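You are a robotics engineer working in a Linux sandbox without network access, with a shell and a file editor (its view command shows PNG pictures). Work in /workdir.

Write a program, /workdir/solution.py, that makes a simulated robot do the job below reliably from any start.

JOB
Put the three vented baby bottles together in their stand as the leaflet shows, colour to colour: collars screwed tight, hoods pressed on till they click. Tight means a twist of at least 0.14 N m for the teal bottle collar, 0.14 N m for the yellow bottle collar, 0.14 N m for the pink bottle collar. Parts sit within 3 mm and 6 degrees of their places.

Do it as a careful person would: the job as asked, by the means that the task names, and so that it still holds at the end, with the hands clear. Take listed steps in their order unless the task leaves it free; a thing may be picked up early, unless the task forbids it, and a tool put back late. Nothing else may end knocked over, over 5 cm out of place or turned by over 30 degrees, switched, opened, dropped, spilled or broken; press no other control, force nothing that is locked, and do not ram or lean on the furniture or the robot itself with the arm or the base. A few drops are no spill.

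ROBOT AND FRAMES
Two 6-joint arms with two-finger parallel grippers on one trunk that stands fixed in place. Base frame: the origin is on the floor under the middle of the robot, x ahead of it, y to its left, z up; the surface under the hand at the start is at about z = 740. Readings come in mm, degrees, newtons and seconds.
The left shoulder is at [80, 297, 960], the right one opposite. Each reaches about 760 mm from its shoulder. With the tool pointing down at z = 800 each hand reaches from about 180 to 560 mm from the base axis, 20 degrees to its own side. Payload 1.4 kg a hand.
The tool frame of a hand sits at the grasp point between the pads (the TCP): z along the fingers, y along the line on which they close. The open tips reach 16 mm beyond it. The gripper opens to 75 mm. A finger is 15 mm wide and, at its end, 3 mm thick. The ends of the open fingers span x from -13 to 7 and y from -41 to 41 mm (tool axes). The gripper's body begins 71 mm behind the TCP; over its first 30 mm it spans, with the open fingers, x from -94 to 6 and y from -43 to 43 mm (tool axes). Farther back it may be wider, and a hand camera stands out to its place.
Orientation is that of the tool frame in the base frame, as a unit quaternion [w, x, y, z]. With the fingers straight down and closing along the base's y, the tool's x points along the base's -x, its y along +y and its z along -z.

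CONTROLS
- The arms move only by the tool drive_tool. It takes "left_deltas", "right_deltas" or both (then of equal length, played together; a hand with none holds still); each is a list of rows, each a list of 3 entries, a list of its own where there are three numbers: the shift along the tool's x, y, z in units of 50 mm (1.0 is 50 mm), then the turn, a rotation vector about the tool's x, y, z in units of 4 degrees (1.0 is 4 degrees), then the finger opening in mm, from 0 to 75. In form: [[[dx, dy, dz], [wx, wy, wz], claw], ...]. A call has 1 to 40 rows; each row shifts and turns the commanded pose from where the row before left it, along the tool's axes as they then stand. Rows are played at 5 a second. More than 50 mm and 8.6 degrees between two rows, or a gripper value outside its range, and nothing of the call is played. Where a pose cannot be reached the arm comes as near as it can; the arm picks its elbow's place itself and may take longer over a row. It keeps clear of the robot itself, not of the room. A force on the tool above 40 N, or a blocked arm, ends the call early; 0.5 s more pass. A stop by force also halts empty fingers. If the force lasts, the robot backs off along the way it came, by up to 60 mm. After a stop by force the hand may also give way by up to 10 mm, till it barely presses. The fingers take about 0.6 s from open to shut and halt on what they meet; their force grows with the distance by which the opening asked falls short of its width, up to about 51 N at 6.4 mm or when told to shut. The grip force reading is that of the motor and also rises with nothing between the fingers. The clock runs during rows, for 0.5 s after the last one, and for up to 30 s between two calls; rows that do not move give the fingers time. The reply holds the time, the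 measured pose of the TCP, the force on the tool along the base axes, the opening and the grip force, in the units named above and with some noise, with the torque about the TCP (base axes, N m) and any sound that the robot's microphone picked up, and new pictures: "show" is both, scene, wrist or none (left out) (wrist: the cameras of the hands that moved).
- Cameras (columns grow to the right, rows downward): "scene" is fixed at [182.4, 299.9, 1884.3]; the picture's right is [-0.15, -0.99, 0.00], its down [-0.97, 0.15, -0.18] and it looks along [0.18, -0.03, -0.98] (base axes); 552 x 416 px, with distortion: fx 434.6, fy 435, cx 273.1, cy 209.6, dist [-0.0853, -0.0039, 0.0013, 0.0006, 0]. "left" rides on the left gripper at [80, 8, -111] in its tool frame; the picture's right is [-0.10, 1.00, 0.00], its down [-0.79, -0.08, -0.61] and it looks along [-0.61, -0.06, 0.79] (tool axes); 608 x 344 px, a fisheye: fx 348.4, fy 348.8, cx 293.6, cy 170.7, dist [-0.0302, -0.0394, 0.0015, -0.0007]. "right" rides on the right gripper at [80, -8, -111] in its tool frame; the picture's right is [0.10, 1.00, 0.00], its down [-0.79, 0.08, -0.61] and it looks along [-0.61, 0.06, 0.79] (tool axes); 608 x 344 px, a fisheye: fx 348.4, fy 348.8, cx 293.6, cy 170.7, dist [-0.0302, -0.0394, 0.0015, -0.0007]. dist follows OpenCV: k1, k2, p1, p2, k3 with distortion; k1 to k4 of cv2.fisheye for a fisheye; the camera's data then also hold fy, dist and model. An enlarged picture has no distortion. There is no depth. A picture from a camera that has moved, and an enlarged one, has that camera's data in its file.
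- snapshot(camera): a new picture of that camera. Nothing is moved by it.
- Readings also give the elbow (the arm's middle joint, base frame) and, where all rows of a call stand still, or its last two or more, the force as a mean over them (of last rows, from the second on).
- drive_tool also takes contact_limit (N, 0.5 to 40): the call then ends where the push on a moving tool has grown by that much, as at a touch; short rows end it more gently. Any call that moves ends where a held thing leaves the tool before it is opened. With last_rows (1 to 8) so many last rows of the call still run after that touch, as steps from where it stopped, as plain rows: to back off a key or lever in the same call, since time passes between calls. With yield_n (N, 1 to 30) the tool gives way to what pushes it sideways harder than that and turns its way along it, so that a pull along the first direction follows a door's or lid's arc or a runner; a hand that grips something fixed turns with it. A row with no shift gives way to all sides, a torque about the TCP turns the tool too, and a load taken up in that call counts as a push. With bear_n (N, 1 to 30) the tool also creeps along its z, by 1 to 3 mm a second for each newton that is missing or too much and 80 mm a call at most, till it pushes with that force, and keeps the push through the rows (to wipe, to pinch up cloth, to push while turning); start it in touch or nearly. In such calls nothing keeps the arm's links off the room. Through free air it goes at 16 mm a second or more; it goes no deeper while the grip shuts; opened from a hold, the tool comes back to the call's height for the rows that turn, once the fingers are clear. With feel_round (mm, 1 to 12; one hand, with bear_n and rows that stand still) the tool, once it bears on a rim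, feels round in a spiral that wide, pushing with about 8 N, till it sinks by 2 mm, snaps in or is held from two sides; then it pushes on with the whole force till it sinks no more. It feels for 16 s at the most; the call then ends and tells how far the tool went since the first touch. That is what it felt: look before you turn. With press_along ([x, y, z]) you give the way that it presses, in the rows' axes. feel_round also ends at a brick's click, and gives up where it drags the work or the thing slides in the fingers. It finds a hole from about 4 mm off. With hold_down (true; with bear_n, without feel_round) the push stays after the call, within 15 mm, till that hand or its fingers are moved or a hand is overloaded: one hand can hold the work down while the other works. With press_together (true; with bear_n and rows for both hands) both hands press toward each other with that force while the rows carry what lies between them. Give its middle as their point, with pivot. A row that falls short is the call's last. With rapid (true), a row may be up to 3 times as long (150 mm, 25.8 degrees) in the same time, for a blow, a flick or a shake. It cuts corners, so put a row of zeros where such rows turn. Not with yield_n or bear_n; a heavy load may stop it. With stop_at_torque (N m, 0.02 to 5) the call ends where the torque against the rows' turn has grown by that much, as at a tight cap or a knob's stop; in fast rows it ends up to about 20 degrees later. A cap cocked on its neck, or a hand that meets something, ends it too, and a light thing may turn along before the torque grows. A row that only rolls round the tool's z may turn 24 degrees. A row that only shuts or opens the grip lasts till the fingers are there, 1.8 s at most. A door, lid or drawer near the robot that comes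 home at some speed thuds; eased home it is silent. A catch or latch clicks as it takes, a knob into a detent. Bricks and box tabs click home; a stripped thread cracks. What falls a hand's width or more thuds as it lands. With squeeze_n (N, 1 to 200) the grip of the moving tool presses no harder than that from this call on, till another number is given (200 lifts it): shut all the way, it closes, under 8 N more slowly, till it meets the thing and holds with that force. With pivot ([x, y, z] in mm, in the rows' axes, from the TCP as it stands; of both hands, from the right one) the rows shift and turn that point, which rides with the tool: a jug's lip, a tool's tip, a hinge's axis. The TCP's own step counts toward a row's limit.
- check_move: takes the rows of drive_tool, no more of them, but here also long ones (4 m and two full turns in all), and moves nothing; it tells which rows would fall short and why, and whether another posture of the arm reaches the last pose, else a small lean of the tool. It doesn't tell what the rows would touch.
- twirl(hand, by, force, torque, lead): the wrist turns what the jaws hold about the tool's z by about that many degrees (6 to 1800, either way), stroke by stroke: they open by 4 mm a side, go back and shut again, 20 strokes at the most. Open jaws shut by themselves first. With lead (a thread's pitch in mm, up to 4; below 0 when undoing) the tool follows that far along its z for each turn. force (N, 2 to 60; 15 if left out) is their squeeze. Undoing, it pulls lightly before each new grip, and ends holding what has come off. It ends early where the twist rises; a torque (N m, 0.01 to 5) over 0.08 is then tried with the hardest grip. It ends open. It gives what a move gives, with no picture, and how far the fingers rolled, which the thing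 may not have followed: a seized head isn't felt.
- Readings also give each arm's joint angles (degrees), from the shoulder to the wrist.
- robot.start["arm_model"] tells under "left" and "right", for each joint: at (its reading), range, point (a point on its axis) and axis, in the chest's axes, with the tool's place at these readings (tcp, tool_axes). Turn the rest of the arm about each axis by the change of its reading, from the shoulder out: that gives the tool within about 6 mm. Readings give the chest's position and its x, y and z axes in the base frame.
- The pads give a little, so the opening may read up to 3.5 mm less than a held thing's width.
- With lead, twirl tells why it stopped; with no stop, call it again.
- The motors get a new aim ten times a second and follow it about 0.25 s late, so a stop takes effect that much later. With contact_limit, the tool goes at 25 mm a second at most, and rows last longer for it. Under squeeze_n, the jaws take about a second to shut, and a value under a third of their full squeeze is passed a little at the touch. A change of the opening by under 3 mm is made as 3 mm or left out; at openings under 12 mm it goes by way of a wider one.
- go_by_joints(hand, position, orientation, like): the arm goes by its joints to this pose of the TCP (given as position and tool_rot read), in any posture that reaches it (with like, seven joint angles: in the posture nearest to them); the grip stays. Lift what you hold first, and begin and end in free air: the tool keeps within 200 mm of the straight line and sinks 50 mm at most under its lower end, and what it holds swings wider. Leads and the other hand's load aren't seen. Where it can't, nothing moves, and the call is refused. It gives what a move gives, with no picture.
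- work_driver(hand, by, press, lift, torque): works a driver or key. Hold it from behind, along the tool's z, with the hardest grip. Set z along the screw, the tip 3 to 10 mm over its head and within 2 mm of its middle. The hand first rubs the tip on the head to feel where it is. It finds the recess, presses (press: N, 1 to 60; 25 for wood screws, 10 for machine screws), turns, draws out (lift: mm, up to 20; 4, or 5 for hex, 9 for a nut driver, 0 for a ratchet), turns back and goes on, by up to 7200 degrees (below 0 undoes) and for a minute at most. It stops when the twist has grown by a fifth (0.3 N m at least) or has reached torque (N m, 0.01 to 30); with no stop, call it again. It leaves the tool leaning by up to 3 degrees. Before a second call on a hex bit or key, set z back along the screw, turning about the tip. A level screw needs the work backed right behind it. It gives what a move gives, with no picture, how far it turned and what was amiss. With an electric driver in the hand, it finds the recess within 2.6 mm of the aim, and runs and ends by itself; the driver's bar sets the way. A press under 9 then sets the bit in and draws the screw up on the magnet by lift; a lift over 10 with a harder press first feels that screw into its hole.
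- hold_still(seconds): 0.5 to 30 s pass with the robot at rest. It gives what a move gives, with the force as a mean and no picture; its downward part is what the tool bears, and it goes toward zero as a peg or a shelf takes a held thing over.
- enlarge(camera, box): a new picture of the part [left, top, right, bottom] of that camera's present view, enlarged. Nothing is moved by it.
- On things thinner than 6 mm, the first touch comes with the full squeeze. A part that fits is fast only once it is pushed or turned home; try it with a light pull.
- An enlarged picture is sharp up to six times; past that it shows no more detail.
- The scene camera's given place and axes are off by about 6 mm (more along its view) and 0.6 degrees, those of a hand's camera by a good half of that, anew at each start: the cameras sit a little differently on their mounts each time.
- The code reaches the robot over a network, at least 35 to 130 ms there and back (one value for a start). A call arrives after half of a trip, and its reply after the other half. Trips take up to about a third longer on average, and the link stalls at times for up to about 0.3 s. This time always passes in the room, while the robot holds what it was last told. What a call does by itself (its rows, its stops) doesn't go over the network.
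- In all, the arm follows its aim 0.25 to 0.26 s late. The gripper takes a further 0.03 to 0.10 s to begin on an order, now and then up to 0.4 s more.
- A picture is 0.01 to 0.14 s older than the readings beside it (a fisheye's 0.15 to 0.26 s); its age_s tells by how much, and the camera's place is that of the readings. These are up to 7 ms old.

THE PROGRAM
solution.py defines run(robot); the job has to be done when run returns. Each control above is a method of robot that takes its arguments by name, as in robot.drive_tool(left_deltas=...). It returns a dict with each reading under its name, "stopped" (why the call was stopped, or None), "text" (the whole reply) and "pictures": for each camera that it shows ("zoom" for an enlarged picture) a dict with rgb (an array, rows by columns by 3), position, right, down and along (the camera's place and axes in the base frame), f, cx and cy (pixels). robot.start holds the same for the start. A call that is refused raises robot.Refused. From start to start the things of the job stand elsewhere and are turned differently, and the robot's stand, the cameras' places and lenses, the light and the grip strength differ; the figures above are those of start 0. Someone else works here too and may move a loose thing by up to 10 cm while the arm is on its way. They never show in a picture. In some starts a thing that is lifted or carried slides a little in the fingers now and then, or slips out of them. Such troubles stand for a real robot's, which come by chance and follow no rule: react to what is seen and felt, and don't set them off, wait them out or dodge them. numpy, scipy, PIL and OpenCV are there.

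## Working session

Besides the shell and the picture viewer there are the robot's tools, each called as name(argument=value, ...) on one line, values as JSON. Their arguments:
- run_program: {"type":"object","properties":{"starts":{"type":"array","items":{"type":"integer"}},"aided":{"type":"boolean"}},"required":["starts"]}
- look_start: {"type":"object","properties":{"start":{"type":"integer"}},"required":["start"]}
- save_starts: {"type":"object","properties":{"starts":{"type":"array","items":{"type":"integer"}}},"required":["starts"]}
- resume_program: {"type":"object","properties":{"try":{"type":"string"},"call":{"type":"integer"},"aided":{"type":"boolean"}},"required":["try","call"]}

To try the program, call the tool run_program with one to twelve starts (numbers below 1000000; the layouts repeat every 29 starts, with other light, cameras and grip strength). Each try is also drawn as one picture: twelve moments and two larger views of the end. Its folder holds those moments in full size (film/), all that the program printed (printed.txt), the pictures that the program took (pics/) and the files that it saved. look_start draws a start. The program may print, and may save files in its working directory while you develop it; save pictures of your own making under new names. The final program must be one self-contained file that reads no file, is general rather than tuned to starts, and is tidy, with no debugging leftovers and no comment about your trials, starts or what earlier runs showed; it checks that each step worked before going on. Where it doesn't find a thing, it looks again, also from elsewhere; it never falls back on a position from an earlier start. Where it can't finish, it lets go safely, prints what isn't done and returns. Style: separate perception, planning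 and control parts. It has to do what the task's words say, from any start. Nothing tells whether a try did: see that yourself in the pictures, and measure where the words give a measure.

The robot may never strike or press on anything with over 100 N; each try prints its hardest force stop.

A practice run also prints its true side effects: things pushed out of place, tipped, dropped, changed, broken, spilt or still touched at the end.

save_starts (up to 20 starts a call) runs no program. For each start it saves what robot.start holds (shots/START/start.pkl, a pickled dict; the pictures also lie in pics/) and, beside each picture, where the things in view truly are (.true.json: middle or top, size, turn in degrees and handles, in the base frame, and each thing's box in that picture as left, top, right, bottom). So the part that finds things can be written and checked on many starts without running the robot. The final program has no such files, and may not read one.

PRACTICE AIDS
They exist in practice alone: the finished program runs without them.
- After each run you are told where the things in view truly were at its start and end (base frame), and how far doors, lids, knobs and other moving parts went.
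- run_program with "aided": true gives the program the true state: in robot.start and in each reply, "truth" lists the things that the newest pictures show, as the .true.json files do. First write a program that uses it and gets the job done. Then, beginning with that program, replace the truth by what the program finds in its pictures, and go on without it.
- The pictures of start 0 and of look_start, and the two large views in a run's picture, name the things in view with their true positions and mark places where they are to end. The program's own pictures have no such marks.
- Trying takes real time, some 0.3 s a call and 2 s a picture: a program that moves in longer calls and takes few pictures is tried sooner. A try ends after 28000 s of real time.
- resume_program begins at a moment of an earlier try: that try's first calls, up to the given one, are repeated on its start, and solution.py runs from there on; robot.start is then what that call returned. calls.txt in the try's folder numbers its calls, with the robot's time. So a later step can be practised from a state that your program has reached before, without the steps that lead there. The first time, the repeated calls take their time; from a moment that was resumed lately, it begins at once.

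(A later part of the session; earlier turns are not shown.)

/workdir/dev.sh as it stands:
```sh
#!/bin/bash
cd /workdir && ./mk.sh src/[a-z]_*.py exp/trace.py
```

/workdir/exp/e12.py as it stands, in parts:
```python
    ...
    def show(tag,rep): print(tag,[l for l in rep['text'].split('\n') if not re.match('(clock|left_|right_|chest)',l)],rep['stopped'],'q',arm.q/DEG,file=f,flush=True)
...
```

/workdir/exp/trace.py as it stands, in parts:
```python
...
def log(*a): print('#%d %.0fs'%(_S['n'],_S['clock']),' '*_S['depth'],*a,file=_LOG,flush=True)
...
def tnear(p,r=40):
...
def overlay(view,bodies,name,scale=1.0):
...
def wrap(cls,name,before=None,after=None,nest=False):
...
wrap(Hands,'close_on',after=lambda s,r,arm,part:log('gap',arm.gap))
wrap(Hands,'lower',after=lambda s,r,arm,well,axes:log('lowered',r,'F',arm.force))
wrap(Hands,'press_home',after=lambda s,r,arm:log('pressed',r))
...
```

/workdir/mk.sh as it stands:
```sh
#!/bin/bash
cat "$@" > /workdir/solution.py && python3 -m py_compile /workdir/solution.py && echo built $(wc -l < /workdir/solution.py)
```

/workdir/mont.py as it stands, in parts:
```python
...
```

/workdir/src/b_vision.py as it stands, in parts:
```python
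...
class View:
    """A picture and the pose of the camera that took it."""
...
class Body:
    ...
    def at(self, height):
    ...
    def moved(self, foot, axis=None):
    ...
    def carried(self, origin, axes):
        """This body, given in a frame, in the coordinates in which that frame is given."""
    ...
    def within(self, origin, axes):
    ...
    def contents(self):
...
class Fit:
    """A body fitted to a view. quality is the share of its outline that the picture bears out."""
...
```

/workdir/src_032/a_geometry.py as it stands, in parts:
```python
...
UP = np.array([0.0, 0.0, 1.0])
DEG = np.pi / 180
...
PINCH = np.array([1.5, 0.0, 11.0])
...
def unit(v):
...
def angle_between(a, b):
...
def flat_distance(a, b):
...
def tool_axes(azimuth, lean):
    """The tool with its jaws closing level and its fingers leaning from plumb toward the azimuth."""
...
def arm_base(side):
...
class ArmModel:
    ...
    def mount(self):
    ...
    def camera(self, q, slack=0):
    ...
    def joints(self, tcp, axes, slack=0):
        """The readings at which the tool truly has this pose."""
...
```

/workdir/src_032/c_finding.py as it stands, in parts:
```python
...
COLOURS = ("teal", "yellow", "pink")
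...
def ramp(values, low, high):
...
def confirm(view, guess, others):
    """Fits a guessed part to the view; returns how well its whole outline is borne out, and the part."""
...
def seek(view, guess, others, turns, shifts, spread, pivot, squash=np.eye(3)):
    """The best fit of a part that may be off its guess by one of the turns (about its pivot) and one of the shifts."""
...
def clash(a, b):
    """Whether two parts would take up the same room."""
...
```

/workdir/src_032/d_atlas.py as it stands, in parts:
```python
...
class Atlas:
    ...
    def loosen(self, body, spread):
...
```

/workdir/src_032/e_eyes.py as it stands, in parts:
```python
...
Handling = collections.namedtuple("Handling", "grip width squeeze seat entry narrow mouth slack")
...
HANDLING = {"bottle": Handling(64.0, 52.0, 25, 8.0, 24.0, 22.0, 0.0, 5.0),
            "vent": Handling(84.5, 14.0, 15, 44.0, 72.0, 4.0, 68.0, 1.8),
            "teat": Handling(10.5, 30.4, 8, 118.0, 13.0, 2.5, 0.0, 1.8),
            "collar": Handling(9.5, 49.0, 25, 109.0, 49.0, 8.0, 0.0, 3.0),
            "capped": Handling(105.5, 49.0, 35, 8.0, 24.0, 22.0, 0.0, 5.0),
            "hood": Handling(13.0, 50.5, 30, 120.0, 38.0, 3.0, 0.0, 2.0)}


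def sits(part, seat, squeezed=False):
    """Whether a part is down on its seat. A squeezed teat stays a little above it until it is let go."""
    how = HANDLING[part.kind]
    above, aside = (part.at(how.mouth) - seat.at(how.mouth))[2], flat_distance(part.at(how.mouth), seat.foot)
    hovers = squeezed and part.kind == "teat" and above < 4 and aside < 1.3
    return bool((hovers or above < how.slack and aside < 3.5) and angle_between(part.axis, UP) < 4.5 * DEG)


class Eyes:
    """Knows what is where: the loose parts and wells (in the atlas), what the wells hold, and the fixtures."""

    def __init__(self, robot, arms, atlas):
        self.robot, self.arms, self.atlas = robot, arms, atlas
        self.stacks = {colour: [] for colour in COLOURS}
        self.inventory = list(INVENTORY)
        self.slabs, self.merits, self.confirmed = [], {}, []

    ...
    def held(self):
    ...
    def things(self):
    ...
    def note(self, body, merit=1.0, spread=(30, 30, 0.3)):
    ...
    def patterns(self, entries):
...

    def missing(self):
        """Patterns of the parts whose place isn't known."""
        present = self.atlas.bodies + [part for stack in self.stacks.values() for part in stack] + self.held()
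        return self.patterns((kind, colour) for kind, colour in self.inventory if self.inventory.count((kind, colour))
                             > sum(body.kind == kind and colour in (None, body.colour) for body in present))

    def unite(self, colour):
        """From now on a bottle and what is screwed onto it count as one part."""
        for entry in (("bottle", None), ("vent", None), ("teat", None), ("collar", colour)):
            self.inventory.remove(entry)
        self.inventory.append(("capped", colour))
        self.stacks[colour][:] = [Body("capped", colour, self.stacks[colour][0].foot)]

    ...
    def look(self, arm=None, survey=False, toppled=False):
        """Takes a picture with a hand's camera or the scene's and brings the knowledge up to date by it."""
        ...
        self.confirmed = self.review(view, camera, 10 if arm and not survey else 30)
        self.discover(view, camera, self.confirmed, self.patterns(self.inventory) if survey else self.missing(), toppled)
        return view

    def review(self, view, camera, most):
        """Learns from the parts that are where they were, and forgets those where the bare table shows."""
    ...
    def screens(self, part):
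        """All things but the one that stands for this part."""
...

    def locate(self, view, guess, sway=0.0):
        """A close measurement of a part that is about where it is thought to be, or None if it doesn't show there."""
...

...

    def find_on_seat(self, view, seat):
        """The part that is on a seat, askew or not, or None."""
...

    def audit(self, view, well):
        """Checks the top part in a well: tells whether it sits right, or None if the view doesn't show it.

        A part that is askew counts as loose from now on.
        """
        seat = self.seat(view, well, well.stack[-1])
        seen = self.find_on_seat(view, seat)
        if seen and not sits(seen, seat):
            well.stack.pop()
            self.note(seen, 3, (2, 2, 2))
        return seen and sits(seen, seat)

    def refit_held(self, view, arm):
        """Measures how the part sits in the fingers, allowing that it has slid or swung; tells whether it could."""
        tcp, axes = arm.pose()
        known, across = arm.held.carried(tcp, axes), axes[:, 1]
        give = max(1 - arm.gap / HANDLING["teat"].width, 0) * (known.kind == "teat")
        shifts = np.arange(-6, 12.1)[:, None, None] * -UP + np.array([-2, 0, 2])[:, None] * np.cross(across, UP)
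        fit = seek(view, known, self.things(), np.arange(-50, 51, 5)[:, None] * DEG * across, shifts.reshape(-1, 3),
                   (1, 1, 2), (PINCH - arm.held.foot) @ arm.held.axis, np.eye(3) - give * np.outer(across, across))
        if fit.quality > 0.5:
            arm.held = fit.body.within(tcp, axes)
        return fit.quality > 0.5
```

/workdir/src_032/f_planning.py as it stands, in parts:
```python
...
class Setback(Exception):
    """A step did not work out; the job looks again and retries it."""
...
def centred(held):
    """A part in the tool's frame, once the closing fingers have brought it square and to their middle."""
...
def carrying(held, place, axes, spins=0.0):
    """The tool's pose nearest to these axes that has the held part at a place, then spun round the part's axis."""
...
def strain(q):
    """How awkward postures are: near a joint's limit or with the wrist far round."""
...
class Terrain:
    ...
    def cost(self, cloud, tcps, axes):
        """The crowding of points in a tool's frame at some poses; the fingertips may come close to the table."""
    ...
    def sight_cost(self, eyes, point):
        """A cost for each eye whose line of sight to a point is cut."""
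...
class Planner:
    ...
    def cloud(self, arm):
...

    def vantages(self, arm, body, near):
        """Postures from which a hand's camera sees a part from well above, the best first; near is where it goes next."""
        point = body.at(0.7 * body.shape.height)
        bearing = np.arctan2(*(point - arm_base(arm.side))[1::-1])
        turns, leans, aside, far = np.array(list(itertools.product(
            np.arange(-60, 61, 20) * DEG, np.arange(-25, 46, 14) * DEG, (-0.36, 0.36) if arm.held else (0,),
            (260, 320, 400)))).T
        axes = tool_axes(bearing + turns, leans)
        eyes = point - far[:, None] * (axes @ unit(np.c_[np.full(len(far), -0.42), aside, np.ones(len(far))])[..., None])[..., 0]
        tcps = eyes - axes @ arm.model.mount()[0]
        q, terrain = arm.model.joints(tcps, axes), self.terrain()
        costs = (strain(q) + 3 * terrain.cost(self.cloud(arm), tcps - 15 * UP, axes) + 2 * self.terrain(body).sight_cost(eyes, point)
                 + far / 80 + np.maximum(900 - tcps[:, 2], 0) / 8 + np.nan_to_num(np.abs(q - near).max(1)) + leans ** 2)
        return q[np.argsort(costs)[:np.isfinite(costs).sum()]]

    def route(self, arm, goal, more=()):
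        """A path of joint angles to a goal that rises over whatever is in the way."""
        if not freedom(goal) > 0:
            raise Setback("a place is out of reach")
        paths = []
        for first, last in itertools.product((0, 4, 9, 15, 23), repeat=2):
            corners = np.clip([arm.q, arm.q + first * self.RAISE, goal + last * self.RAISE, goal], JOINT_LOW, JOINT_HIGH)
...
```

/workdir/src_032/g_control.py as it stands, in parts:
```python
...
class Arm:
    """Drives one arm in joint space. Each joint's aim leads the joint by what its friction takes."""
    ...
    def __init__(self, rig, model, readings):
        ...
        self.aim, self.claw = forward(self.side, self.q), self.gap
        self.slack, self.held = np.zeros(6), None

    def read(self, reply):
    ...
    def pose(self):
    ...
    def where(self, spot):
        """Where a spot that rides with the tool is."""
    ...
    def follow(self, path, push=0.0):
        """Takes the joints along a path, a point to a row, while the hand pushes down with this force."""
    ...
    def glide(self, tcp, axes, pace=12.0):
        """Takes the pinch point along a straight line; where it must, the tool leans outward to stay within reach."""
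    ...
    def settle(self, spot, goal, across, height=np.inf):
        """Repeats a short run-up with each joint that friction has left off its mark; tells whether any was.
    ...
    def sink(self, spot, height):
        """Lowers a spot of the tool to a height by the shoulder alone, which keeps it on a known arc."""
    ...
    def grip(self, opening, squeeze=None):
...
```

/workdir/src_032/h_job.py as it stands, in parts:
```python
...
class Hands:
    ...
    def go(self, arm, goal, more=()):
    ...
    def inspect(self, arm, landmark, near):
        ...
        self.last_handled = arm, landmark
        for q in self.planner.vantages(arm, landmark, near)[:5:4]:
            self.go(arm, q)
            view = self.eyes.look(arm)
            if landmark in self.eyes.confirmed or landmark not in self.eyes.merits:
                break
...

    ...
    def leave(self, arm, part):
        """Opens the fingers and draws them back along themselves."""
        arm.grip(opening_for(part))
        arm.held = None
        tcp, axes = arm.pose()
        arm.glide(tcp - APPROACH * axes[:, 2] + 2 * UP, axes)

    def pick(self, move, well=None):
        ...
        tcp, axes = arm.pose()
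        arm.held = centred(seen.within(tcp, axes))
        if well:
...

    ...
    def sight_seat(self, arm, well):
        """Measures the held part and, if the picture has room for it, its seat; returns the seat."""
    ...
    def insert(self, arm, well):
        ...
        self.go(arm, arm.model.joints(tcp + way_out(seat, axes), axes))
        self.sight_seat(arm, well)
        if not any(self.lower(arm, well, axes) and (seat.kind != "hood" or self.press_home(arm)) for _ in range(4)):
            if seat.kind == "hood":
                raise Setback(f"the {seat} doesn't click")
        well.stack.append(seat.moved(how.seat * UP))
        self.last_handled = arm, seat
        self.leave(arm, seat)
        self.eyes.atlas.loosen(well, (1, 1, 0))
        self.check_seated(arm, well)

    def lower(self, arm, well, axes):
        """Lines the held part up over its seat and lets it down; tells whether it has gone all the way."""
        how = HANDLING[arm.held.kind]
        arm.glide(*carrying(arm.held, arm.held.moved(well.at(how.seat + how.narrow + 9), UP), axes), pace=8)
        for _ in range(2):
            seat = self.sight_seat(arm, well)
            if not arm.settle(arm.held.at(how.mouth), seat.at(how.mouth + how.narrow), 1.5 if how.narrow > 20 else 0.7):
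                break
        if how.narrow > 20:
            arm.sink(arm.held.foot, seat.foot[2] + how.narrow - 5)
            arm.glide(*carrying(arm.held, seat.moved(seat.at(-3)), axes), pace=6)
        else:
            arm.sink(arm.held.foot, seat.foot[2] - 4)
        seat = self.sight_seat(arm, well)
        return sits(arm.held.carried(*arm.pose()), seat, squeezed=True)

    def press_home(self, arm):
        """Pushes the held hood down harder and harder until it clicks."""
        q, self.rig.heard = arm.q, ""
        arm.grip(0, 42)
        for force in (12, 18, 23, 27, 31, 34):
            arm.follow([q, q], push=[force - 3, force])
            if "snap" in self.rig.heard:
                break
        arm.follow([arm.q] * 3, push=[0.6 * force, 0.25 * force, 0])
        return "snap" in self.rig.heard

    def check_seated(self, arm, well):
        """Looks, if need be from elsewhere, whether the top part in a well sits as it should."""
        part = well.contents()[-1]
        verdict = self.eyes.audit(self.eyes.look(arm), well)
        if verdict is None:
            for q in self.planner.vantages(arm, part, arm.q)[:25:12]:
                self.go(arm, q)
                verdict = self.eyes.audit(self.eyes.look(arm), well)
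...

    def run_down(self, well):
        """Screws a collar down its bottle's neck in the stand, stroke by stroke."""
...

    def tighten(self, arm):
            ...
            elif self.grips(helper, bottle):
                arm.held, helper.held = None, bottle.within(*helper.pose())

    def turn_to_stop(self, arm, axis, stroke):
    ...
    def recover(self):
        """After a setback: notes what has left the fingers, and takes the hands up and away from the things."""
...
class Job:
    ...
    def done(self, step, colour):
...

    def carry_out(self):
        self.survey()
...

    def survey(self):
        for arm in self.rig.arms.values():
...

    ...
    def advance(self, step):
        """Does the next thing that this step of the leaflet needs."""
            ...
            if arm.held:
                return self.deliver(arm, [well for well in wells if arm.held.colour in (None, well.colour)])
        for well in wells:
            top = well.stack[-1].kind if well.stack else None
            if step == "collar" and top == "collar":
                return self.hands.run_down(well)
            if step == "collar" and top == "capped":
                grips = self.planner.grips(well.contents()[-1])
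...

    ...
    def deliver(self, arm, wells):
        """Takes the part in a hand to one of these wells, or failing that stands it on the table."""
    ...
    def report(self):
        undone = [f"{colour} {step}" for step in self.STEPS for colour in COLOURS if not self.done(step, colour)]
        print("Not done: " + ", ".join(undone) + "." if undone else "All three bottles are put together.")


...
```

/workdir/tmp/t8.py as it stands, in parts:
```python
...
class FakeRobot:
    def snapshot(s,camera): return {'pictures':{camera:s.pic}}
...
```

View /workdir/tmp/o.png

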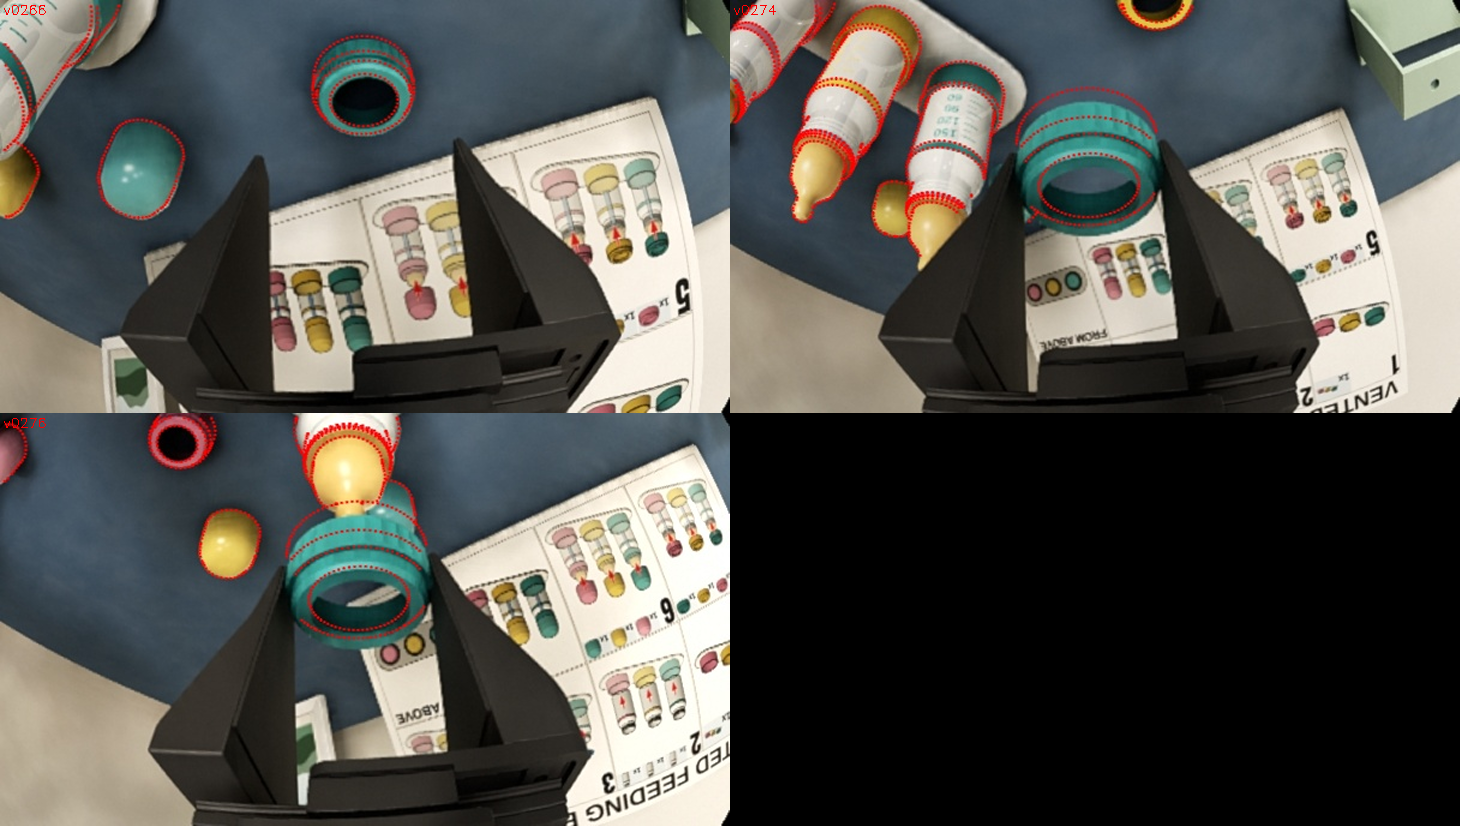

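```bash
cd /workdir && python3 - <<'EOF'
def sub(p,pairs):
    s=open(p).read()
    for a,b in pairs:
        assert s.count(a)==1,(p,a,s.count(a))
        s=s.replace(a,b)
    open(p,'w').write(s)
open('tmp/sub.py','w').write('''def sub(p,pairs):
    p='/workdir/'+p; s=open(p).read()
    for a,b in pairs:
        assert s.count(a)==1,(p,a,s.count(a))
        s=s.replace(a,b)
    open(p,'w').write(s)
def between(p,a,b,new):
    p='/workdir/'+p; s=open(p).read(); assert s.count(a)==1,(a,s.count(a)); i=s.index(a); j=s.index(b,i+1) if b else len(s)
    open(p,'w').write(s[:i]+new+s[j:])
''')
exec(open('tmp/sub.py').read())
between('src/e_eyes.py','def sits(part, seat','class Eyes:','''def misfit(part, seat, squeezed=False):
    """How badly a part sits on its seat; under 1 is good. A squeezed teat stays a little above it until let go."""
    how = HANDLING[part.kind]
    above, aside = (part.at(how.mouth) - seat.at(how.mouth))[2], flat_distance(part.at(how.mouth), seat.foot)
    slack = 4 if squeezed and part.kind == "teat" and aside < 1.3 else how.slack
    return max(above / slack, aside / 3.5, angle_between(part.axis, UP) / ((4.5 if squeezed else 3.8) * DEG))


def at_likely_distance(seen, expected, height, eye):
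    """A picture tells distance poorly, so a part that is roughly where it was expected is drawn that way along the ray."""
    ray, off = unit(seen.at(height) - eye), seen.at(height) - expected.at(height)
    weights, trust = np.array([0.8, 0.8, 2.0]) ** -2, 1.6 ** -2
    step = -(off * weights) @ ray / ((ray * weights) @ ray + trust)
    return seen.moved(seen.foot + step * ray) if (off + step * ray) ** 2 @ weights + trust * step ** 2 < 8 else seen


''')
between('src/e_eyes.py','    def missing(self):','    def unite(','''    def missing(self):
        """Patterns of the parts that haven't been seen in one place at least twice."""
        present = [body for body in self.atlas.bodies if self.merits[body] > 1]
        present += [part for stack in self.stacks.values() for part in stack] + self.held()
        return self.patterns((kind, colour) for kind, colour in self.inventory if self.inventory.count((kind, colour))
                             > sum(body.kind == kind and colour in (None, body.colour) for body in present))

''')
between('src/e_eyes.py','    def locate(self','    def find_on_seat(','''    def locate(self, view, guess, sway=0.0, spread=(3, 3, 2)):
        """A close measurement of a part that is about where it is thought to be, or None if it doesn't show there."""
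        others = self.screens(guess)
        near, far = (Fit(view, start, others, spread, sway) for start in (guess, confirm(view, guess, others)[1]))
        fit = far if far.quality > near.quality + 0.1 else near
        return fit.body if fit.quality > 0.5 and fit.count >= 25 else None

    def seat(self, view, well, part):
        """Where a part belongs in a well, going by the bottle under it where the view shows that."""
        base = well.contents()[0] if well.stack and part.kind not in ("bottle", "capped") else well
        seen = self.locate(view, base, spread=(1.5, 1.5, 1)) or base
        return part.moved(seen.at(HANDLING[part.kind].seat - (base.foot - well.foot)[2]), UP)

''')
between('src/e_eyes.py','    def audit(self',None,'''    def audit(self, view, well):
        """The top part in a well as a view shows it and how badly it sits, or None if it doesn't show."""
        seat = self.seat(view, well, well.stack[-1])
        seen = self.find_on_seat(view, seat)
        return seen and Sighting(misfit(seen, seat), seen)

    def search_seats(self, view):
        """Notes as loose any missing part that has dropped onto its seat."""
        for well, part in itertools.product(self.known("well"), self.missing()):
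            top = well.stack[-1].kind if well.stack else None
            if part.colour in (None, well.colour) and RESTS_ON.get(part.kind, "nothing") == top:
                seen = self.find_on_seat(view, self.seat(view, well, part))
                if seen and not any(body.kind == seen.kind and clash(body, seen) for body in self.atlas.bodies):
                    self.note(seen.moved(seen.foot), 0.9, (2, 2, 2))

    def refit_held(self, view, arm):
        """Measures how the part sits in the fingers, allowing that it has slid or swung; tells whether it could."""
        tcp, axes = arm.pose()
        known, across = arm.held.carried(tcp, axes), axes[:, 1]
        pinched_at = (PINCH - arm.held.foot) @ arm.held.axis
        give = max(1 - arm.gap / HANDLING["teat"].width, 0) * (known.kind == "teat")
        shifts = np.arange(-6, 12.1)[:, None, None] * -UP + np.array([-2, 0, 2])[:, None] * np.cross(across, UP)
        fit = seek(view, known, self.things(), np.arange(-50, 51, 5)[:, None] * DEG * across, shifts.reshape(-1, 3),
                   (1, 1, 2), pinched_at, np.eye(3) - give * np.outer(across, across))
        if fit.quality > 0.5:
            arm.held = at_likely_distance(fit.body, arm.taken.carried(tcp, axes), pinched_at, view.eye).within(tcp, axes)
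        return fit.quality > 0.5
''')
sub('src/e_eyes.py',[('''            "hood": Handling(13.0, 50.5, 30, 120.0, 38.0, 3.0, 0.0, 2.0)}
''','''            "hood": Handling(13.0, 50.5, 30, 120.0, 38.0, 3.0, 0.0, 2.0)}
RESTS_ON = {"bottle": None, "vent": "bottle", "teat": "vent", "collar": "teat", "capped": None, "hood": "capped"}

Sighting = collections.namedtuple("Sighting", "misfit part")
'''),
('''self.missing(), toppled)
        return view''','''self.missing(), toppled)
        if toppled:
            self.search_seats(view)
        return view'''),
('self.note(seen.moved(seen.foot), 0.9,','self.note(seen, 0.9,')])
sub('src/g_control.py',[('self.slack, self.held = np.zeros(6), None','self.slack, self.held, self.taken = np.zeros(6), None, None')])
between('src/f_planning.py','    def vantages(self','    def route(self','''    def vantages(self, arm, body, near):
        """Postures from which a hand's camera sees a part from several sides, the best first; near is where it goes next."""
        point = body.at(0.7 * body.shape.height)
        bearing = np.arctan2(*(point - arm_base(arm.side))[1::-1])
        turns, leans, aside, far = np.array(list(itertools.product(
            np.arange(-60, 61, 20) * DEG, np.arange(-25, 46, 14) * DEG, (-0.36, 0.36) if arm.held else (0,),
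            (260, 320, 400)))).T
        axes = tool_axes(bearing + turns, leans)
        rays = np.einsum("nij,nj->ni", axes, unit(np.c_[np.full(len(far), -0.42), aside, np.ones(len(far))]))
        eyes = point - far[:, None] * rays
        tcps = eyes - axes @ arm.model.mount()[0]
        q, terrain, chosen = arm.model.joints(tcps, axes), self.terrain(), []
        costs = (strain(q) + np.nan_to_num(np.abs(q - near).max(1)) + leans ** 2 + far / 80
                 + np.maximum(900 - tcps[:, 2], 0) / 8 + 3 * terrain.cost(self.cloud(arm), tcps - 15 * UP, axes)
                 + 2 * self.terrain(body).sight_cost(eyes, point))
        while len(chosen) < 3 and costs.min() < 100:
            chosen.append(q[costs.argmin()])
            costs = costs + 30 * ramp(rays @ rays[costs.argmin()], np.cos(35 * DEG), 1)
        return chosen

''')
sub('src/h_job.py',[('''self.planner.vantages(arm, landmark, near)[:5:4]:
            self.go(arm, q)
            view = self.eyes.look(arm)
''','''self.planner.vantages(arm, landmark, near)[:2]:
            self.go(arm, q)
            self.eyes.look(arm)
'''),
('arm.held = centred(seen.within(tcp, axes))','arm.held = arm.taken = centred(seen.within(tcp, axes))'),
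('''                arm.held, helper.held = None, bottle.within(*helper.pose())
''','''                arm.held = None
                helper.held = helper.taken = bottle.within(*helper.pose())
'''),
('self.planner.vantages(arm, part, arm.q)[:25:12]:\n                yield','self.planner.vantages(arm, part, arm.q):\n                yield')])
between('src/h_job.py','''        self.sight_seat(arm, well)
        if not any(''','    def run_down(','''        self.sight_seat(arm, well)
        self.rig.heard = ""
        for beyond in (0, 0, 1.3, -1.3):
            home = self.lower(arm, well, axes, beyond)
            if seat.kind == "hood":
                home = "snap" in self.rig.heard or home and self.press_home(arm)
            if home:
                break
        if seat.kind == "hood" and not home:
            raise Setback(f"the {seat} doesn't click")
        well.stack.append(seat.moved(how.seat * UP))
        self.last_handled = arm, seat
        self.leave(arm, seat)
        self.eyes.atlas.loosen(well, (1, 1, 0))
        if seat.kind != "hood":
            self.check_seated(arm, well)

    def lower(self, arm, well, axes, beyond):
        """Lines the held part up over its seat, or a little beyond, and lets it down; tells whether it is home."""
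        how, aside = HANDLING[arm.held.kind], beyond * unit(axes[:, 0] * [-1, -1, 0])
        arm.glide(*carrying(arm.held, arm.held.moved(well.at(how.seat + how.narrow + 9), UP), axes), pace=8)
        for _ in range(2):
            mouth = self.sight_seat(arm, well).at(how.mouth) + aside
            if not arm.settle(arm.held.at(how.mouth), mouth + how.narrow * UP, 1.5 if how.narrow > 20 else 0.7):
                break
        if how.narrow > 20:
            arm.sink(arm.held.foot, mouth[2] + how.narrow - 5)
            arm.glide(*carrying(arm.held, arm.held.moved(mouth - 3 * UP, UP), axes), pace=6)
        else:
            arm.sink(arm.held.at(how.mouth), mouth[2] - 4)
        seat = self.sight_seat(arm, well)
        return misfit(arm.held.carried(*arm.pose()), seat, squeezed=True) < 1

    def press_home(self, arm):
        """Pushes the held hood down harder and harder until it clicks."""
        q = arm.q
        arm.grip(0, 42)
        for force in (12, 18, 23, 27, 31, 34):
            arm.follow([q, q], push=[force - 3, force])
            if "snap" in self.rig.heard:
                break
        arm.follow([arm.q] * 3, push=[0.6 * force, 0.25 * force, 0])
        return "snap" in self.rig.heard

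    def check_seated(self, arm, well):
        """Looks whether the top part in a well sits as it should; if in doubt, from other sides too."""
        part, sightings = well.contents()[-1], [self.eyes.audit(self.eyes.look(arm), well)]
        if not sightings[0] or sightings[0].misfit > 0.65:
            for q in self.planner.vantages(arm, part, arm.q):
                if sum(map(bool, sightings)) < 3:
                    self.go(arm, q)
                    sightings.append(self.eyes.audit(self.eyes.look(arm), well))
        sightings = sorted(filter(None, sightings), key=lambda sighting: sighting.misfit)
        if not sightings or np.median([sighting.misfit for sighting in sightings]) > 1:
            well.stack.pop()
            if sightings:
                self.eyes.note(sightings[len(sightings) // 2].part, 3, (2, 2, 2))
            raise Setback(f"the {part} doesn't sit right")

''')
between('src/h_job.py','    def carry_out(self):','    def survey(self):','''    def undone(self):
        return [(step, colour) for step in self.STEPS for colour in COLOURS if not self.done(step, colour)]

    def carry_out(self):
        self.survey()
        setbacks = collections.Counter()
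        while self.undone() and max(setbacks.values(), default=0) < self.PATIENCE:
            step = self.undone()[0][0]
            try:
                self.advance(step)
            except Setback as setback:
                setbacks[step] += 1
                print(f"Trying again: {setback}.")
                self.hands.recover()

''')
sub('src/h_job.py',[('''        undone = [f"{colour} {step}" for step in self.STEPS for colour in COLOURS if not self.done(step, colour)]
''','''        undone = [f"{colour} {step}" for step, colour in self.undone()]
'''),
('''                return self.deliver(arm, [well for well in wells if arm.held.colour in (None, well.colour)])
''','''                return self.deliver(arm, [well for well in wells if takes(well, arm.held)])
''')])
sub('src/e_eyes.py',[('''            top = well.stack[-1].kind if well.stack else None
            if part.colour in (None, well.colour) and RESTS_ON.get(part.kind, "nothing") == top:
''','''            if takes(well, part):
'''),('''def misfit(part''','''def top_of(well):
    return well.stack[-1].kind if well.stack else None


def takes(well, part):
    """Whether a part is the one that goes into a well next."""
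    return part.kind != "well" and part.colour in (None, well.colour) and RESTS_ON[part.kind] == top_of(well)


def misfit(part''')])
sub('src/h_job.py',[('''            top = well.stack[-1].kind if well.stack else None
            if step == "collar" and top == "collar":''','''            if step == "collar" and top_of(well) == "collar":'''),('''and top == "capped":''','''and top_of(well) == "capped":''')])
sub('exp/trace.py',[("lambda s,r,arm,well,axes:log('lowered'","lambda s,r,arm,well,*a:log('lowered'")])
EOF
./dev.sh; grep -n "def search" -A14 src/h_job.py | head -30
```

```text
built 2228
332:    def search(self):
333-        for arm, q in self.lookouts():
334-            if not self.eyes.missing():
335-                return
336-            if arm:
337-                self.hands.go(self.hands.use(arm.side), q)
338-            else:
339-                for arm_in_the_way in self.rig.arms.values():
340-                    self.hands.park(arm_in_the_way)
341-            self.eyes.look(arm, toppled=True)
342-
343-    def advance(self, step):
344-        """Does the next thing that this step of the leaflet needs."""
345-        if len(self.eyes.missing()) > self.unfound:
346-            self.search()
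```

```bash
cd /workdir
cat > S.sh <<'EOF'
#!/bin/bash
# S.sh run-prefix : one-screen summary of each start's log
for d in runs/$1*; do echo "== $d $(tail -1 $d/log.txt | cut -c1-150)"; grep -E ">>>|SEARCH|FORGOT|PUT_DOWN|Traceback|Error|thud|crack|force on" $d/log.txt | grep -v "All three" | sed 's/  */ /g; s/Trying again: //; s/\[ /[/g' | cut -c1-${2:-130} | head -${3:-14}; done
EOF
chmod +x S.sh
```

```text
(no output)
```

run_program(starts=[1,2,3,4], aided=true)

```text
start 1: the program ran to its end; ended at 3551 s after 1734 calls; force stops 0; side effects: none; picture: runs/033_start1/film.png
truly, at the start (base frame, mm): bottle stand middle [420.0, 99.0, 756.0], turned -90.0 degrees; teal vented bottle middle [270.0, 411.0, 794.0], turned 73.0 degrees; vent tube middle [239.0, 213.0, 783.0], turned -145.0 degrees; latex teat middle [189.0, -92.0, 760.0], turned 125.0 degrees; yellow vented bottle middle [534.0, 137.0, 794.0], turned -63.0 degrees; vent tube middle [262.0, 341.0, 783.0], turned -13.0 degrees; latex teat middle [539.0, -253.0, 760.0], turned -170.0 degrees; pink vented bottle middle [363.0, 427.0, 794.0], turned -89.0 degrees; vent tube middle [491.0, 500.0, 783.0], turned -174.0 degrees; latex teat middle [225.0, 103.0, 760.0], turned 77.0 degrees; teal bottle collar middle [296.0, -234.0, 750.0], turned -119.0 degrees; teal teat hood middle [558.0, -140.0, 762.0], turned 178.0 degrees; yellow bottle collar middle [281.0, -26.0, 750.0], turned -59.0 degrees; yellow teat hood middle [484.0, -387.0, 762.0], turned 41.0 degrees; pink bottle collar middle [319.0, -361.0, 750.0], turned 34.0 degrees; pink teat hood middle [528.0, 2.0, 762.0], turned 87.0 degrees
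truly, at the end (base frame, mm): bottle stand middle [418.0, 99.0, 756.0], turned -90.0 degrees; teal vented bottle middle [268.0, 266.0, 765.0], turned 27.0 degrees; latex teat middle [234.0, 333.0, 765.0], turned 27.0 degrees; yellow vented bottle middle [418.0, 100.0, 802.0], turned -158.0 degrees; vent tube middle [418.0, 100.0, 827.0], turned 164.0 degrees; latex teat middle [418.0, 18.0, 878.0], turned 156.0 degrees; pink vented bottle middle [418.0, 18.0, 802.0], turned 154.0 degrees; vent tube middle [418.0, 18.0, 827.0], turned 69.0 degrees; teal bottle collar middle [244.0, 312.0, 765.0], turned 27.0 degrees; teal teat hood middle [439.0, -218.0, 762.0], turned 140.0 degrees; yellow bottle collar middle [418.0, 100.0, 855.0], turned 46.0 degrees; yellow teat hood middle [418.0, 100.0, 881.0], turned 95.0 degrees; pink bottle collar middle [418.0, 18.0, 855.0], turned -114.0 degrees; pink teat hood middle [418.0, 18.0, 881.0], turned 116.0 degrees; vent drying holder middle [470.0, 370.0, 781.0], turned -90.0 degrees
Trying again: the yellow hood is not to be seen in front of the hand.
Trying again: the teal hood doesn't click.
Trying again: the teal hood doesn't click.
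Trying again: the teal hood doesn't click.
Trying again: the teal hood doesn't click.
Trying again: the teal hood doesn't click.
Trying again: the teal hood doesn't click.
Trying again: the teal hood doesn't click.
Trying again: the teal hood doesn't click.
Trying again: the teal hood doesn't click.
Trying again: the teal hood doesn't click.
Trying again: the teal hood doesn't click.
Trying again: the teal hood doesn't click.
Trying again: the teal hood doesn't click.
Not done: teal hood.

start 2: the program ran to its end; ended at 558 s after 279 calls; force stops 0; side effects: none; picture: runs/033_start2/film.png
truly, at the start (base frame, mm): bottle stand middle [483.0, 249.0, 756.0], turned -94.0 degrees; teal vented bottle middle [452.0, 462.0, 794.0], turned -39.0 degrees; vent tube middle [541.0, 517.0, 783.0], turned 170.0 degrees; latex teat middle [670.0, 71.0, 760.0], turned -135.0 degrees; yellow vented bottle middle [331.0, 459.0, 794.0], turned -174.0 degrees; vent tube middle [573.0, 646.0, 783.0], turned 140.0 degrees; latex teat middle [353.0, 130.0, 760.0], turned -18.0 degrees; pink vented bottle middle [377.0, 355.0, 794.0], turned -26.0 degrees; vent tube middle [498.0, 663.0, 783.0], turned 60.0 degrees; latex teat middle [451.0, 49.0, 760.0], turned 174.0 degrees; teal bottle collar middle [631.0, -112.0, 750.0], turned -41.0 degrees; teal teat hood middle [326.0, -215.0, 762.0], turned 124.0 degrees; yellow bottle collar middle [599.0, 229.0, 750.0], turned -112.0 degrees; yellow teat hood middle [459.0, -40.0, 762.0], turned 81.0 degrees; pink bottle collar middle [306.0, 222.0, 750.0], turned -14.0 degrees; pink teat hood middle [556.0, -241.0, 762.0], turned 33.0 degrees
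truly, at the end (base frame, mm): bottle stand middle [483.0, 249.0, 756.0], turned -94.0 degrees; teal vented bottle middle [489.0, 329.0, 802.0], turned -57.0 degrees; vent tube middle [484.0, 249.0, 827.0], turned 140.0 degrees; latex teat middle [670.0, 71.0, 760.0], turned -135.0 degrees; yellow vented bottle middle [483.0, 249.0, 802.0], turned 95.0 degrees; vent tube middle [477.0, 169.0, 827.0], turned -25.0 degrees; latex teat middle [484.0, 249.0, 878.0], turned 9.0 degrees; pink vented bottle middle [478.0, 169.0, 802.0], turned -93.0 degrees; vent tube middle [489.0, 329.0, 827.0], turned 20.0 degrees; latex teat middle [489.0, 329.0, 878.0], turned -151.0 degrees; teal bottle collar middle [631.0, -112.0, 750.0], turned -41.0 degrees; teal teat hood middle [326.0, -215.0, 762.0], turned 124.0 degrees; yellow bottle collar middle [599.0, 229.0, 750.0], turned -112.0 degrees; yellow teat hood middle [459.0, -40.0, 762.0], turned 81.0 degrees; pink bottle collar middle [306.0, 222.0, 750.0], turned -14.0 degrees; pink teat hood middle [556.0, -241.0, 762.0], turned 33.0 degrees
Trying again: the fingers missed the vent.
Trying again: the vent is not where it was.
Trying again: the way leads out of reach.
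Stopping: the way leads out of reach
Stopping: the way leads out of reach
Not done: pink teat, teal collar, yellow collar, pink collar, teal hood, yellow hood, pink hood.

start 3: the program ran to its end; ended at 507 s after 251 calls; force stops 0; side effects: none; picture: runs/033_start3/film.png
truly, at the start (base frame, mm): bottle stand middle [526.0, 250.0, 756.0], turned 7.0 degrees; teal vented bottle middle [405.0, 580.0, 794.0], turned 39.0 degrees; vent tube middle [664.0, 530.0, 783.0], turned 73.0 degrees; latex teat middle [299.0, 253.0, 760.0], turned -137.0 degrees; yellow vented bottle middle [371.0, 368.0, 794.0], turned -172.0 degrees; vent tube middle [347.0, 499.0, 783.0], turned 93.0 degrees; latex teat middle [397.0, -17.0, 760.0], turned -46.0 degrees; pink vented bottle middle [441.0, 490.0, 794.0], turned -77.0 degrees; vent tube middle [620.0, 595.0, 783.0], turned -148.0 degrees; latex teat middle [467.0, 105.0, 760.0], turned 67.0 degrees; teal bottle collar middle [677.0, -173.0, 750.0], turned 3.0 degrees; teal teat hood middle [591.0, 21.0, 762.0], turned 137.0 degrees; yellow bottle collar middle [377.0, 89.0, 750.0], turned 53.0 degrees; yellow teat hood middle [594.0, -224.0, 762.0], turned 42.0 degrees; pink bottle collar middle [654.0, 126.0, 750.0], turned -163.0 degrees; pink teat hood middle [488.0, -187.0, 762.0], turned 136.0 degrees
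truly, at the end (base frame, mm): bottle stand middle [526.0, 250.0, 756.0], turned 7.0 degrees; teal vented bottle middle [446.0, 241.0, 802.0], turned 3.0 degrees; vent tube middle [687.0, 535.0, 752.0], turned 95.0 degrees; latex teat middle [299.0, 253.0, 760.0], turned -137.0 degrees; yellow vented bottle middle [525.0, 250.0, 802.0], turned 175.0 degrees; vent tube middle [605.0, 260.0, 827.0], turned 50.0 degrees; latex teat middle [397.0, -17.0, 760.0], turned -46.0 degrees; pink vented bottle middle [605.0, 259.0, 802.0], turned -118.0 degrees; vent tube middle [638.0, 602.0, 752.0], turned -118.0 degrees; latex teat middle [467.0, 105.0, 760.0], turned 67.0 degrees; teal bottle collar middle [677.0, -173.0, 750.0], turned 3.0 degrees; teal teat hood middle [591.0, 21.0, 762.0], turned 137.0 degrees; yellow bottle collar middle [377.0, 89.0, 750.0], turned 53.0 degrees; yellow teat hood middle [594.0, -224.0, 762.0], turned 42.0 degrees; pink bottle collar middle [654.0, 126.0, 750.0], turned -163.0 degrees; pink teat hood middle [488.0, -187.0, 762.0], turned 136.0 degrees
Trying again: the yellow bottle is not to be seen in the fingers.
Trying again: the yellow bottle is not to be seen in the fingers.
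Trying again: the fingers missed the vent.
Trying again: the vent is not where it was.
Trying again: the fingers missed the vent.
Trying again: the vent is not where it was.
Trying again: no way to take the vent.
Trying again: no way to take the vent.
Trying again: no way to take the vent.
Trying again: no way to take the vent.
Trying again: no way to take the vent.
Trying again: no way to take the vent.
Trying again: no way to take the vent.
Trying again: no way to take the vent.
Trying again: no way to take the vent.
Trying again: no way to take the vent.
Not done: teal vent, yellow vent, teal teat, yellow teat, pink teat, teal collar, yellow collar, pink collar, teal hood, yellow hood, pink hood.

start 4: the program ran to its end; ended at 379 s after 201 calls; force stops 0; side effects: none; picture: runs/033_start4/film.png
truly, at the start (base frame, mm): bottle stand middle [450.0, 233.0, 756.0], turned -86.0 degrees; teal vented bottle middle [237.0, 334.0, 794.0], turned 165.0 degrees; vent tube middle [472.0, 607.0, 783.0], turned -99.0 degrees; latex teat middle [336.0, -79.0, 760.0], turned -41.0 degrees; yellow vented bottle middle [338.0, 156.0, 794.0], turned 126.0 degrees; vent tube middle [614.0, 495.0, 783.0], turned -170.0 degrees; latex teat middle [479.0, 1.0, 760.0], turned -46.0 degrees; pink vented bottle middle [393.0, 417.0, 794.0], turned -35.0 degrees; vent tube middle [547.0, 286.0, 783.0], turned 129.0 degrees; latex teat middle [397.0, 2.0, 760.0], turned -61.0 degrees; teal bottle collar middle [257.0, 93.0, 750.0], turned 175.0 degrees; teal teat hood middle [587.0, -76.0, 762.0], turned 87.0 degrees; yellow bottle collar middle [247.0, 175.0, 750.0], turned 33.0 degrees; yellow teat hood middle [538.0, -262.0, 762.0], turned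 -143.0 degrees; pink bottle collar middle [551.0, 83.0, 750.0], turned 167.0 degrees; pink teat hood middle [565.0, 213.0, 762.0], turned -76.0 degrees
truly, at the end (base frame, mm): bottle stand middle [450.0, 233.0, 756.0], turned -86.0 degrees; teal vented bottle middle [444.0, 313.0, 802.0], turned -144.0 degrees; vent tube middle [449.0, 232.0, 827.0], turned -172.0 degrees; latex teat middle [336.0, -79.0, 760.0], turned -41.0 degrees; yellow vented bottle middle [449.0, 232.0, 802.0], turned 96.0 degrees; vent tube middle [632.0, 502.0, 752.0], turned 160.0 degrees; latex teat middle [479.0, 1.0, 760.0], turned -46.0 degrees; pink vented bottle middle [455.0, 152.0, 802.0], turned -77.0 degrees; vent tube middle [456.0, 152.0, 827.0], turned 111.0 degrees; latex teat middle [397.0, 2.0, 760.0], turned -61.0 degrees; teal bottle collar middle [257.0, 93.0, 750.0], turned 175.0 degrees; teal teat hood middle [587.0, -76.0, 762.0], turned 87.0 degrees; yellow bottle collar middle [247.0, 175.0, 750.0], turned 33.0 degrees; yellow teat hood middle [538.0, -262.0, 762.0], turned -143.0 degrees; pink bottle collar middle [551.0, 83.0, 750.0], turned 167.0 degrees; pink teat hood middle [565.0, 213.0, 762.0], turned -76.0 degrees
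Trying again: the fingers missed the vent.
Trying again: the vent is not where it was.
Trying again: no way to take the vent.
Trying again: no way to take the vent.
Trying again: no way to take the vent.
Trying again: no way to take the vent.
Trying again: no way to take the vent.
Trying again: no way to take the vent.
Trying again: no way to take the vent.
Trying again: no way to take the vent.
Trying again: no way to take the vent.
Trying again: no way to take the vent.
Trying again: no way to take the vent.
Trying again: no way to take the vent.
Not done: teal vent, teal teat, yellow teat, pink teat, teal collar, yellow collar, pink collar, teal hood, yellow hood, pink hood.
```

```bash
cd /workdir; for s in 2 3 4; do echo "== $s"; grep -B7 -A1 "missed the vent" runs/033_start$s/log.txt | grep -vE "advance|RECOVER|truth|onseat" | sed 's/  */ /g; s/\[ /[/g' | cut -c1-170; done
```

```text
== 2
#155 311s sight vent lean 20 est [0.4 -0.7 0.3] tilt [0.3 0.1] ERR [-0.9 0.1 -0.2] truetilt 1 q85
#155 311s lowered True F [-4.2 0. 0.3]
#158 316s PICK Move(1 left vent@[579. 632.7 740.1] lean34 )
#172 349s settle x8 step mm [0.4 -4.8 3.3]
#174 352s >>> Trying again: the fingers missed the vent.
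== 3
#166 330s sight vent lean 28 est [-1.4 0. -0.1] tilt [0.3 -0.1] ERR [-0.5 0.2 -0.6] truetilt 0 q97
#166 330s lowered True F [-0.6 -0.9 1.7]
#169 335s PICK Move(1 left vent@[611. 599.8 740. ] lean34 )
#183 368s settle x8 step mm [-1.8 -0. 0.1]
#185 372s >>> Trying again: the fingers missed the vent.
--
#195 390s SEARCH [vent]
#197 394s note vent@[589.7 591.4 744.5] ax[52.2 20.8 10.9] (0.6877725124359131,)
#199 400s searched; missing []
#199 400s PICK Move(1 left vent@[655.7 535.3 739.9] lean40 )
#211 426s settle x6 step mm [-0.9 -0.4 1. ]
#213 429s >>> Trying again: the fingers missed the vent.
== 4
#124 238s sight vent lean 20 est [-0.5 -0.2 0.7] tilt [0.3 0.3] ERR [-1.5 -0.8 0.2] truetilt 0 q93
#124 238s lowered True F [-0.9 1.2 1.9]
#127 242s locate pink bottle q0.60 n88 d [-0.4 -0.7 1.2] 
#127 242s PICK Move(1 left vent@[623.7 481.6 740. ] lean34 )
#135 258s >>> Trying again: the fingers missed the vent.
```

```bash
cd /workdir && ls runs/033_start2/v01[5-7]* runs/033_start4/v01[23]* runs/033_start3/v01[67]*| tr '\n' ' '; python3 mont.py tmp/o.png 2 1.25 runs/033_start2/v016[0-9].jpg runs/033_start4/v0129.jpg runs/033_start4/v013[0-3].jpg; sed -n '160,175p' runs/033_start2/calls.txt | cut -c1-150
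```

```text
runs/033_start2/v0155.jpg runs/033_start2/v0158.jpg runs/033_start2/v0160.jpg runs/033_start2/v0163.jpg runs/033_start2/v0179.jpg runs/033_start3/v0160.jpg runs/033_start3/v0164.jpg runs/033_start3/v0166.jpg runs/033_start3/v0169.jpg runs/033_start3/v0171.jpg runs/033_start3/v0174.jpg runs/033_start4/v0120.jpg runs/033_start4/v0122.jpg runs/033_start4/v0124.jpg runs/033_start4/v0127.jpg runs/033_start4/v0129.jpg runs/033_start4/v0132.jpg 160 320.8 s snapshot
161 321.9 s drive_tool
162 324.2 s drive_tool
163 324.3 s snapshot
164 327.4 s drive_tool
165 330.1 s drive_tool
166 332.7 s drive_tool
167 335.1 s drive_tool
168 337.7 s drive_tool
169 340.4 s drive_tool
170 343.5 s drive_tool
171 346.1 s drive_tool
172 348.7 s drive_tool
173 350.6 s drive_tool
174 352.4 s drive_tool
175 353.6 s drive_tool
```

View /workdir/tmp/o.png

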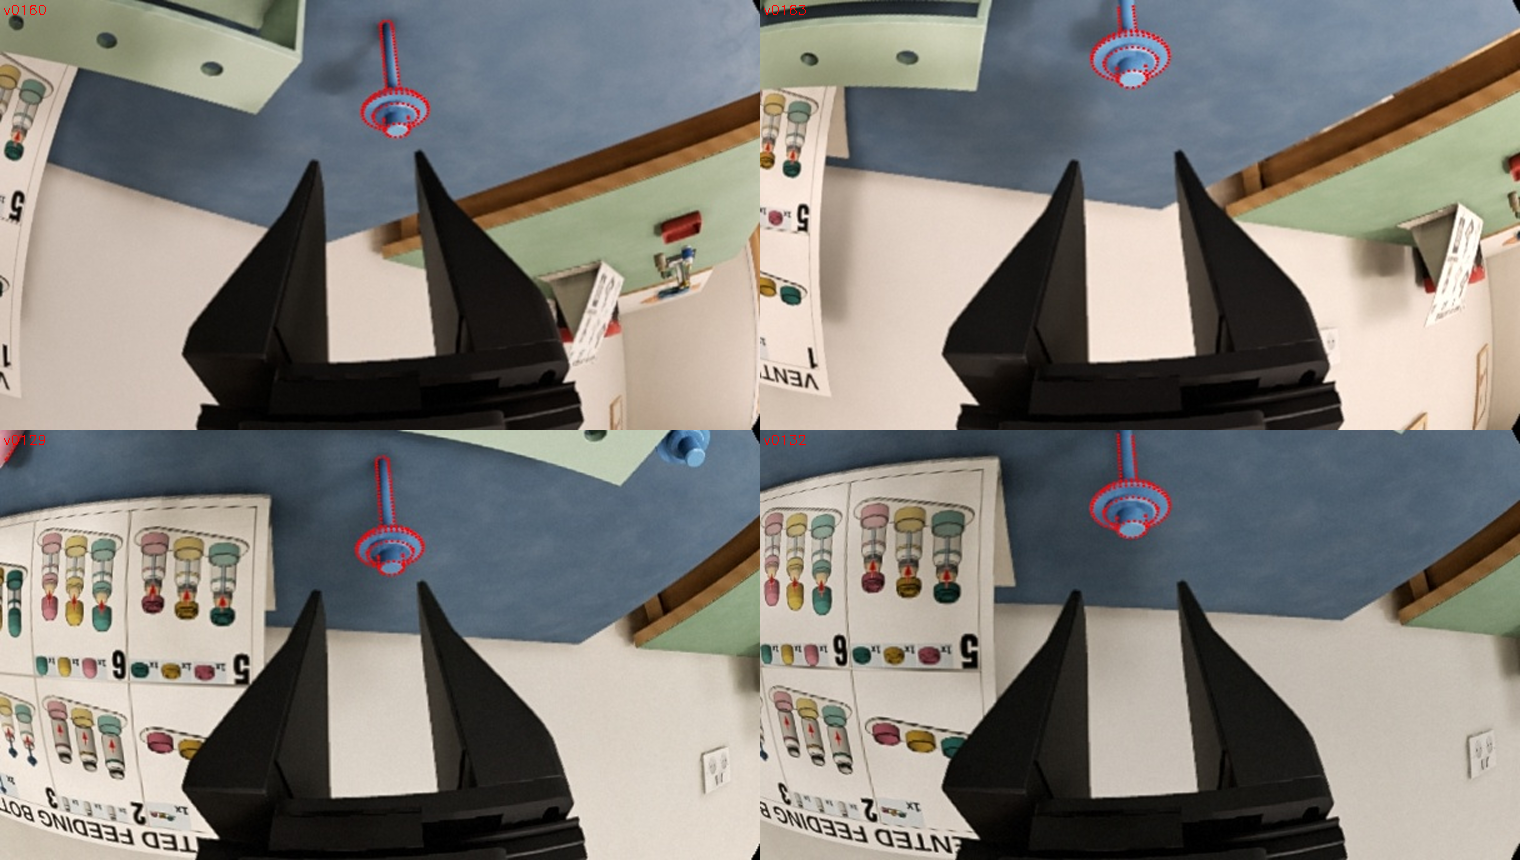

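```bash
cd /workdir && ls runs/033_start4/ck* | tr '\n' ' '; cat > exp/options.py <<'EOF'
RESUME='/workdir/runs/033_start4/ck0127.pkl'
def peek(arm,tag):
    r=arm.rig.robot.snapshot(camera=arm.side); v=View(r['pictures'][arm.side]); v.eye,v.axes=arm.model.camera(arm.q,arm.slack)
    overlay(v,[_S['seen']],'p%04d.jpg'%_S['n']); log(tag,'pinch-goal',arm.where(PINCH)-_S['seen'].at(84.5),'gap',arm.gap,tnear(_S['seen'].foot))
_rf=Hands.reach_for
wrap(Eyes,'locate',after=lambda s,r,*a,**k:_S.update(seen=r))
def _glide(arm,tcp,axes,pace=12.0,_g=Arm.glide):
    a,_=arm.pose()
    for k in (.6,.8,.9,1):
        _g(arm,a+(tcp-a)*k,axes); peek(arm,'glide %.1f'%k)
def _close(s,arm,part):
    peek(arm,'settled'); arm.grip(21); peek(arm,'21'); arm.grip(0,15); peek(arm,'shut'); raise KeyboardInterrupt
Hands.close_on=_close
wrap(Arm,'glide',after=lambda s,r,*a,**k:peek(s,'glided'))
EOF
./dev.sh
```

```text
runs/033_start4/ck0028.pkl runs/033_start4/ck0052.pkl runs/033_start4/ck0076.pkl runs/033_start4/ck0101.pkl runs/033_start4/ck0127.pkl runs/033_start4/ck0138.pkl runs/033_start4/ck0145.pkl runs/033_start4/ck0176.pkl runs/033_start4/ck0178.pkl runs/033_start4/ck0180.pkl runs/033_start4/ck0182.pkl runs/033_start4/ck0184.pkl runs/033_start4/ck0186.pkl runs/033_start4/ck0188.pkl runs/033_start4/ck0190.pkl runs/033_start4/ck0192.pkl runs/033_start4/ck0194.pkl runs/033_start4/ck0196.pkl runs/033_start4/ck0198.pkl built 2228
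```

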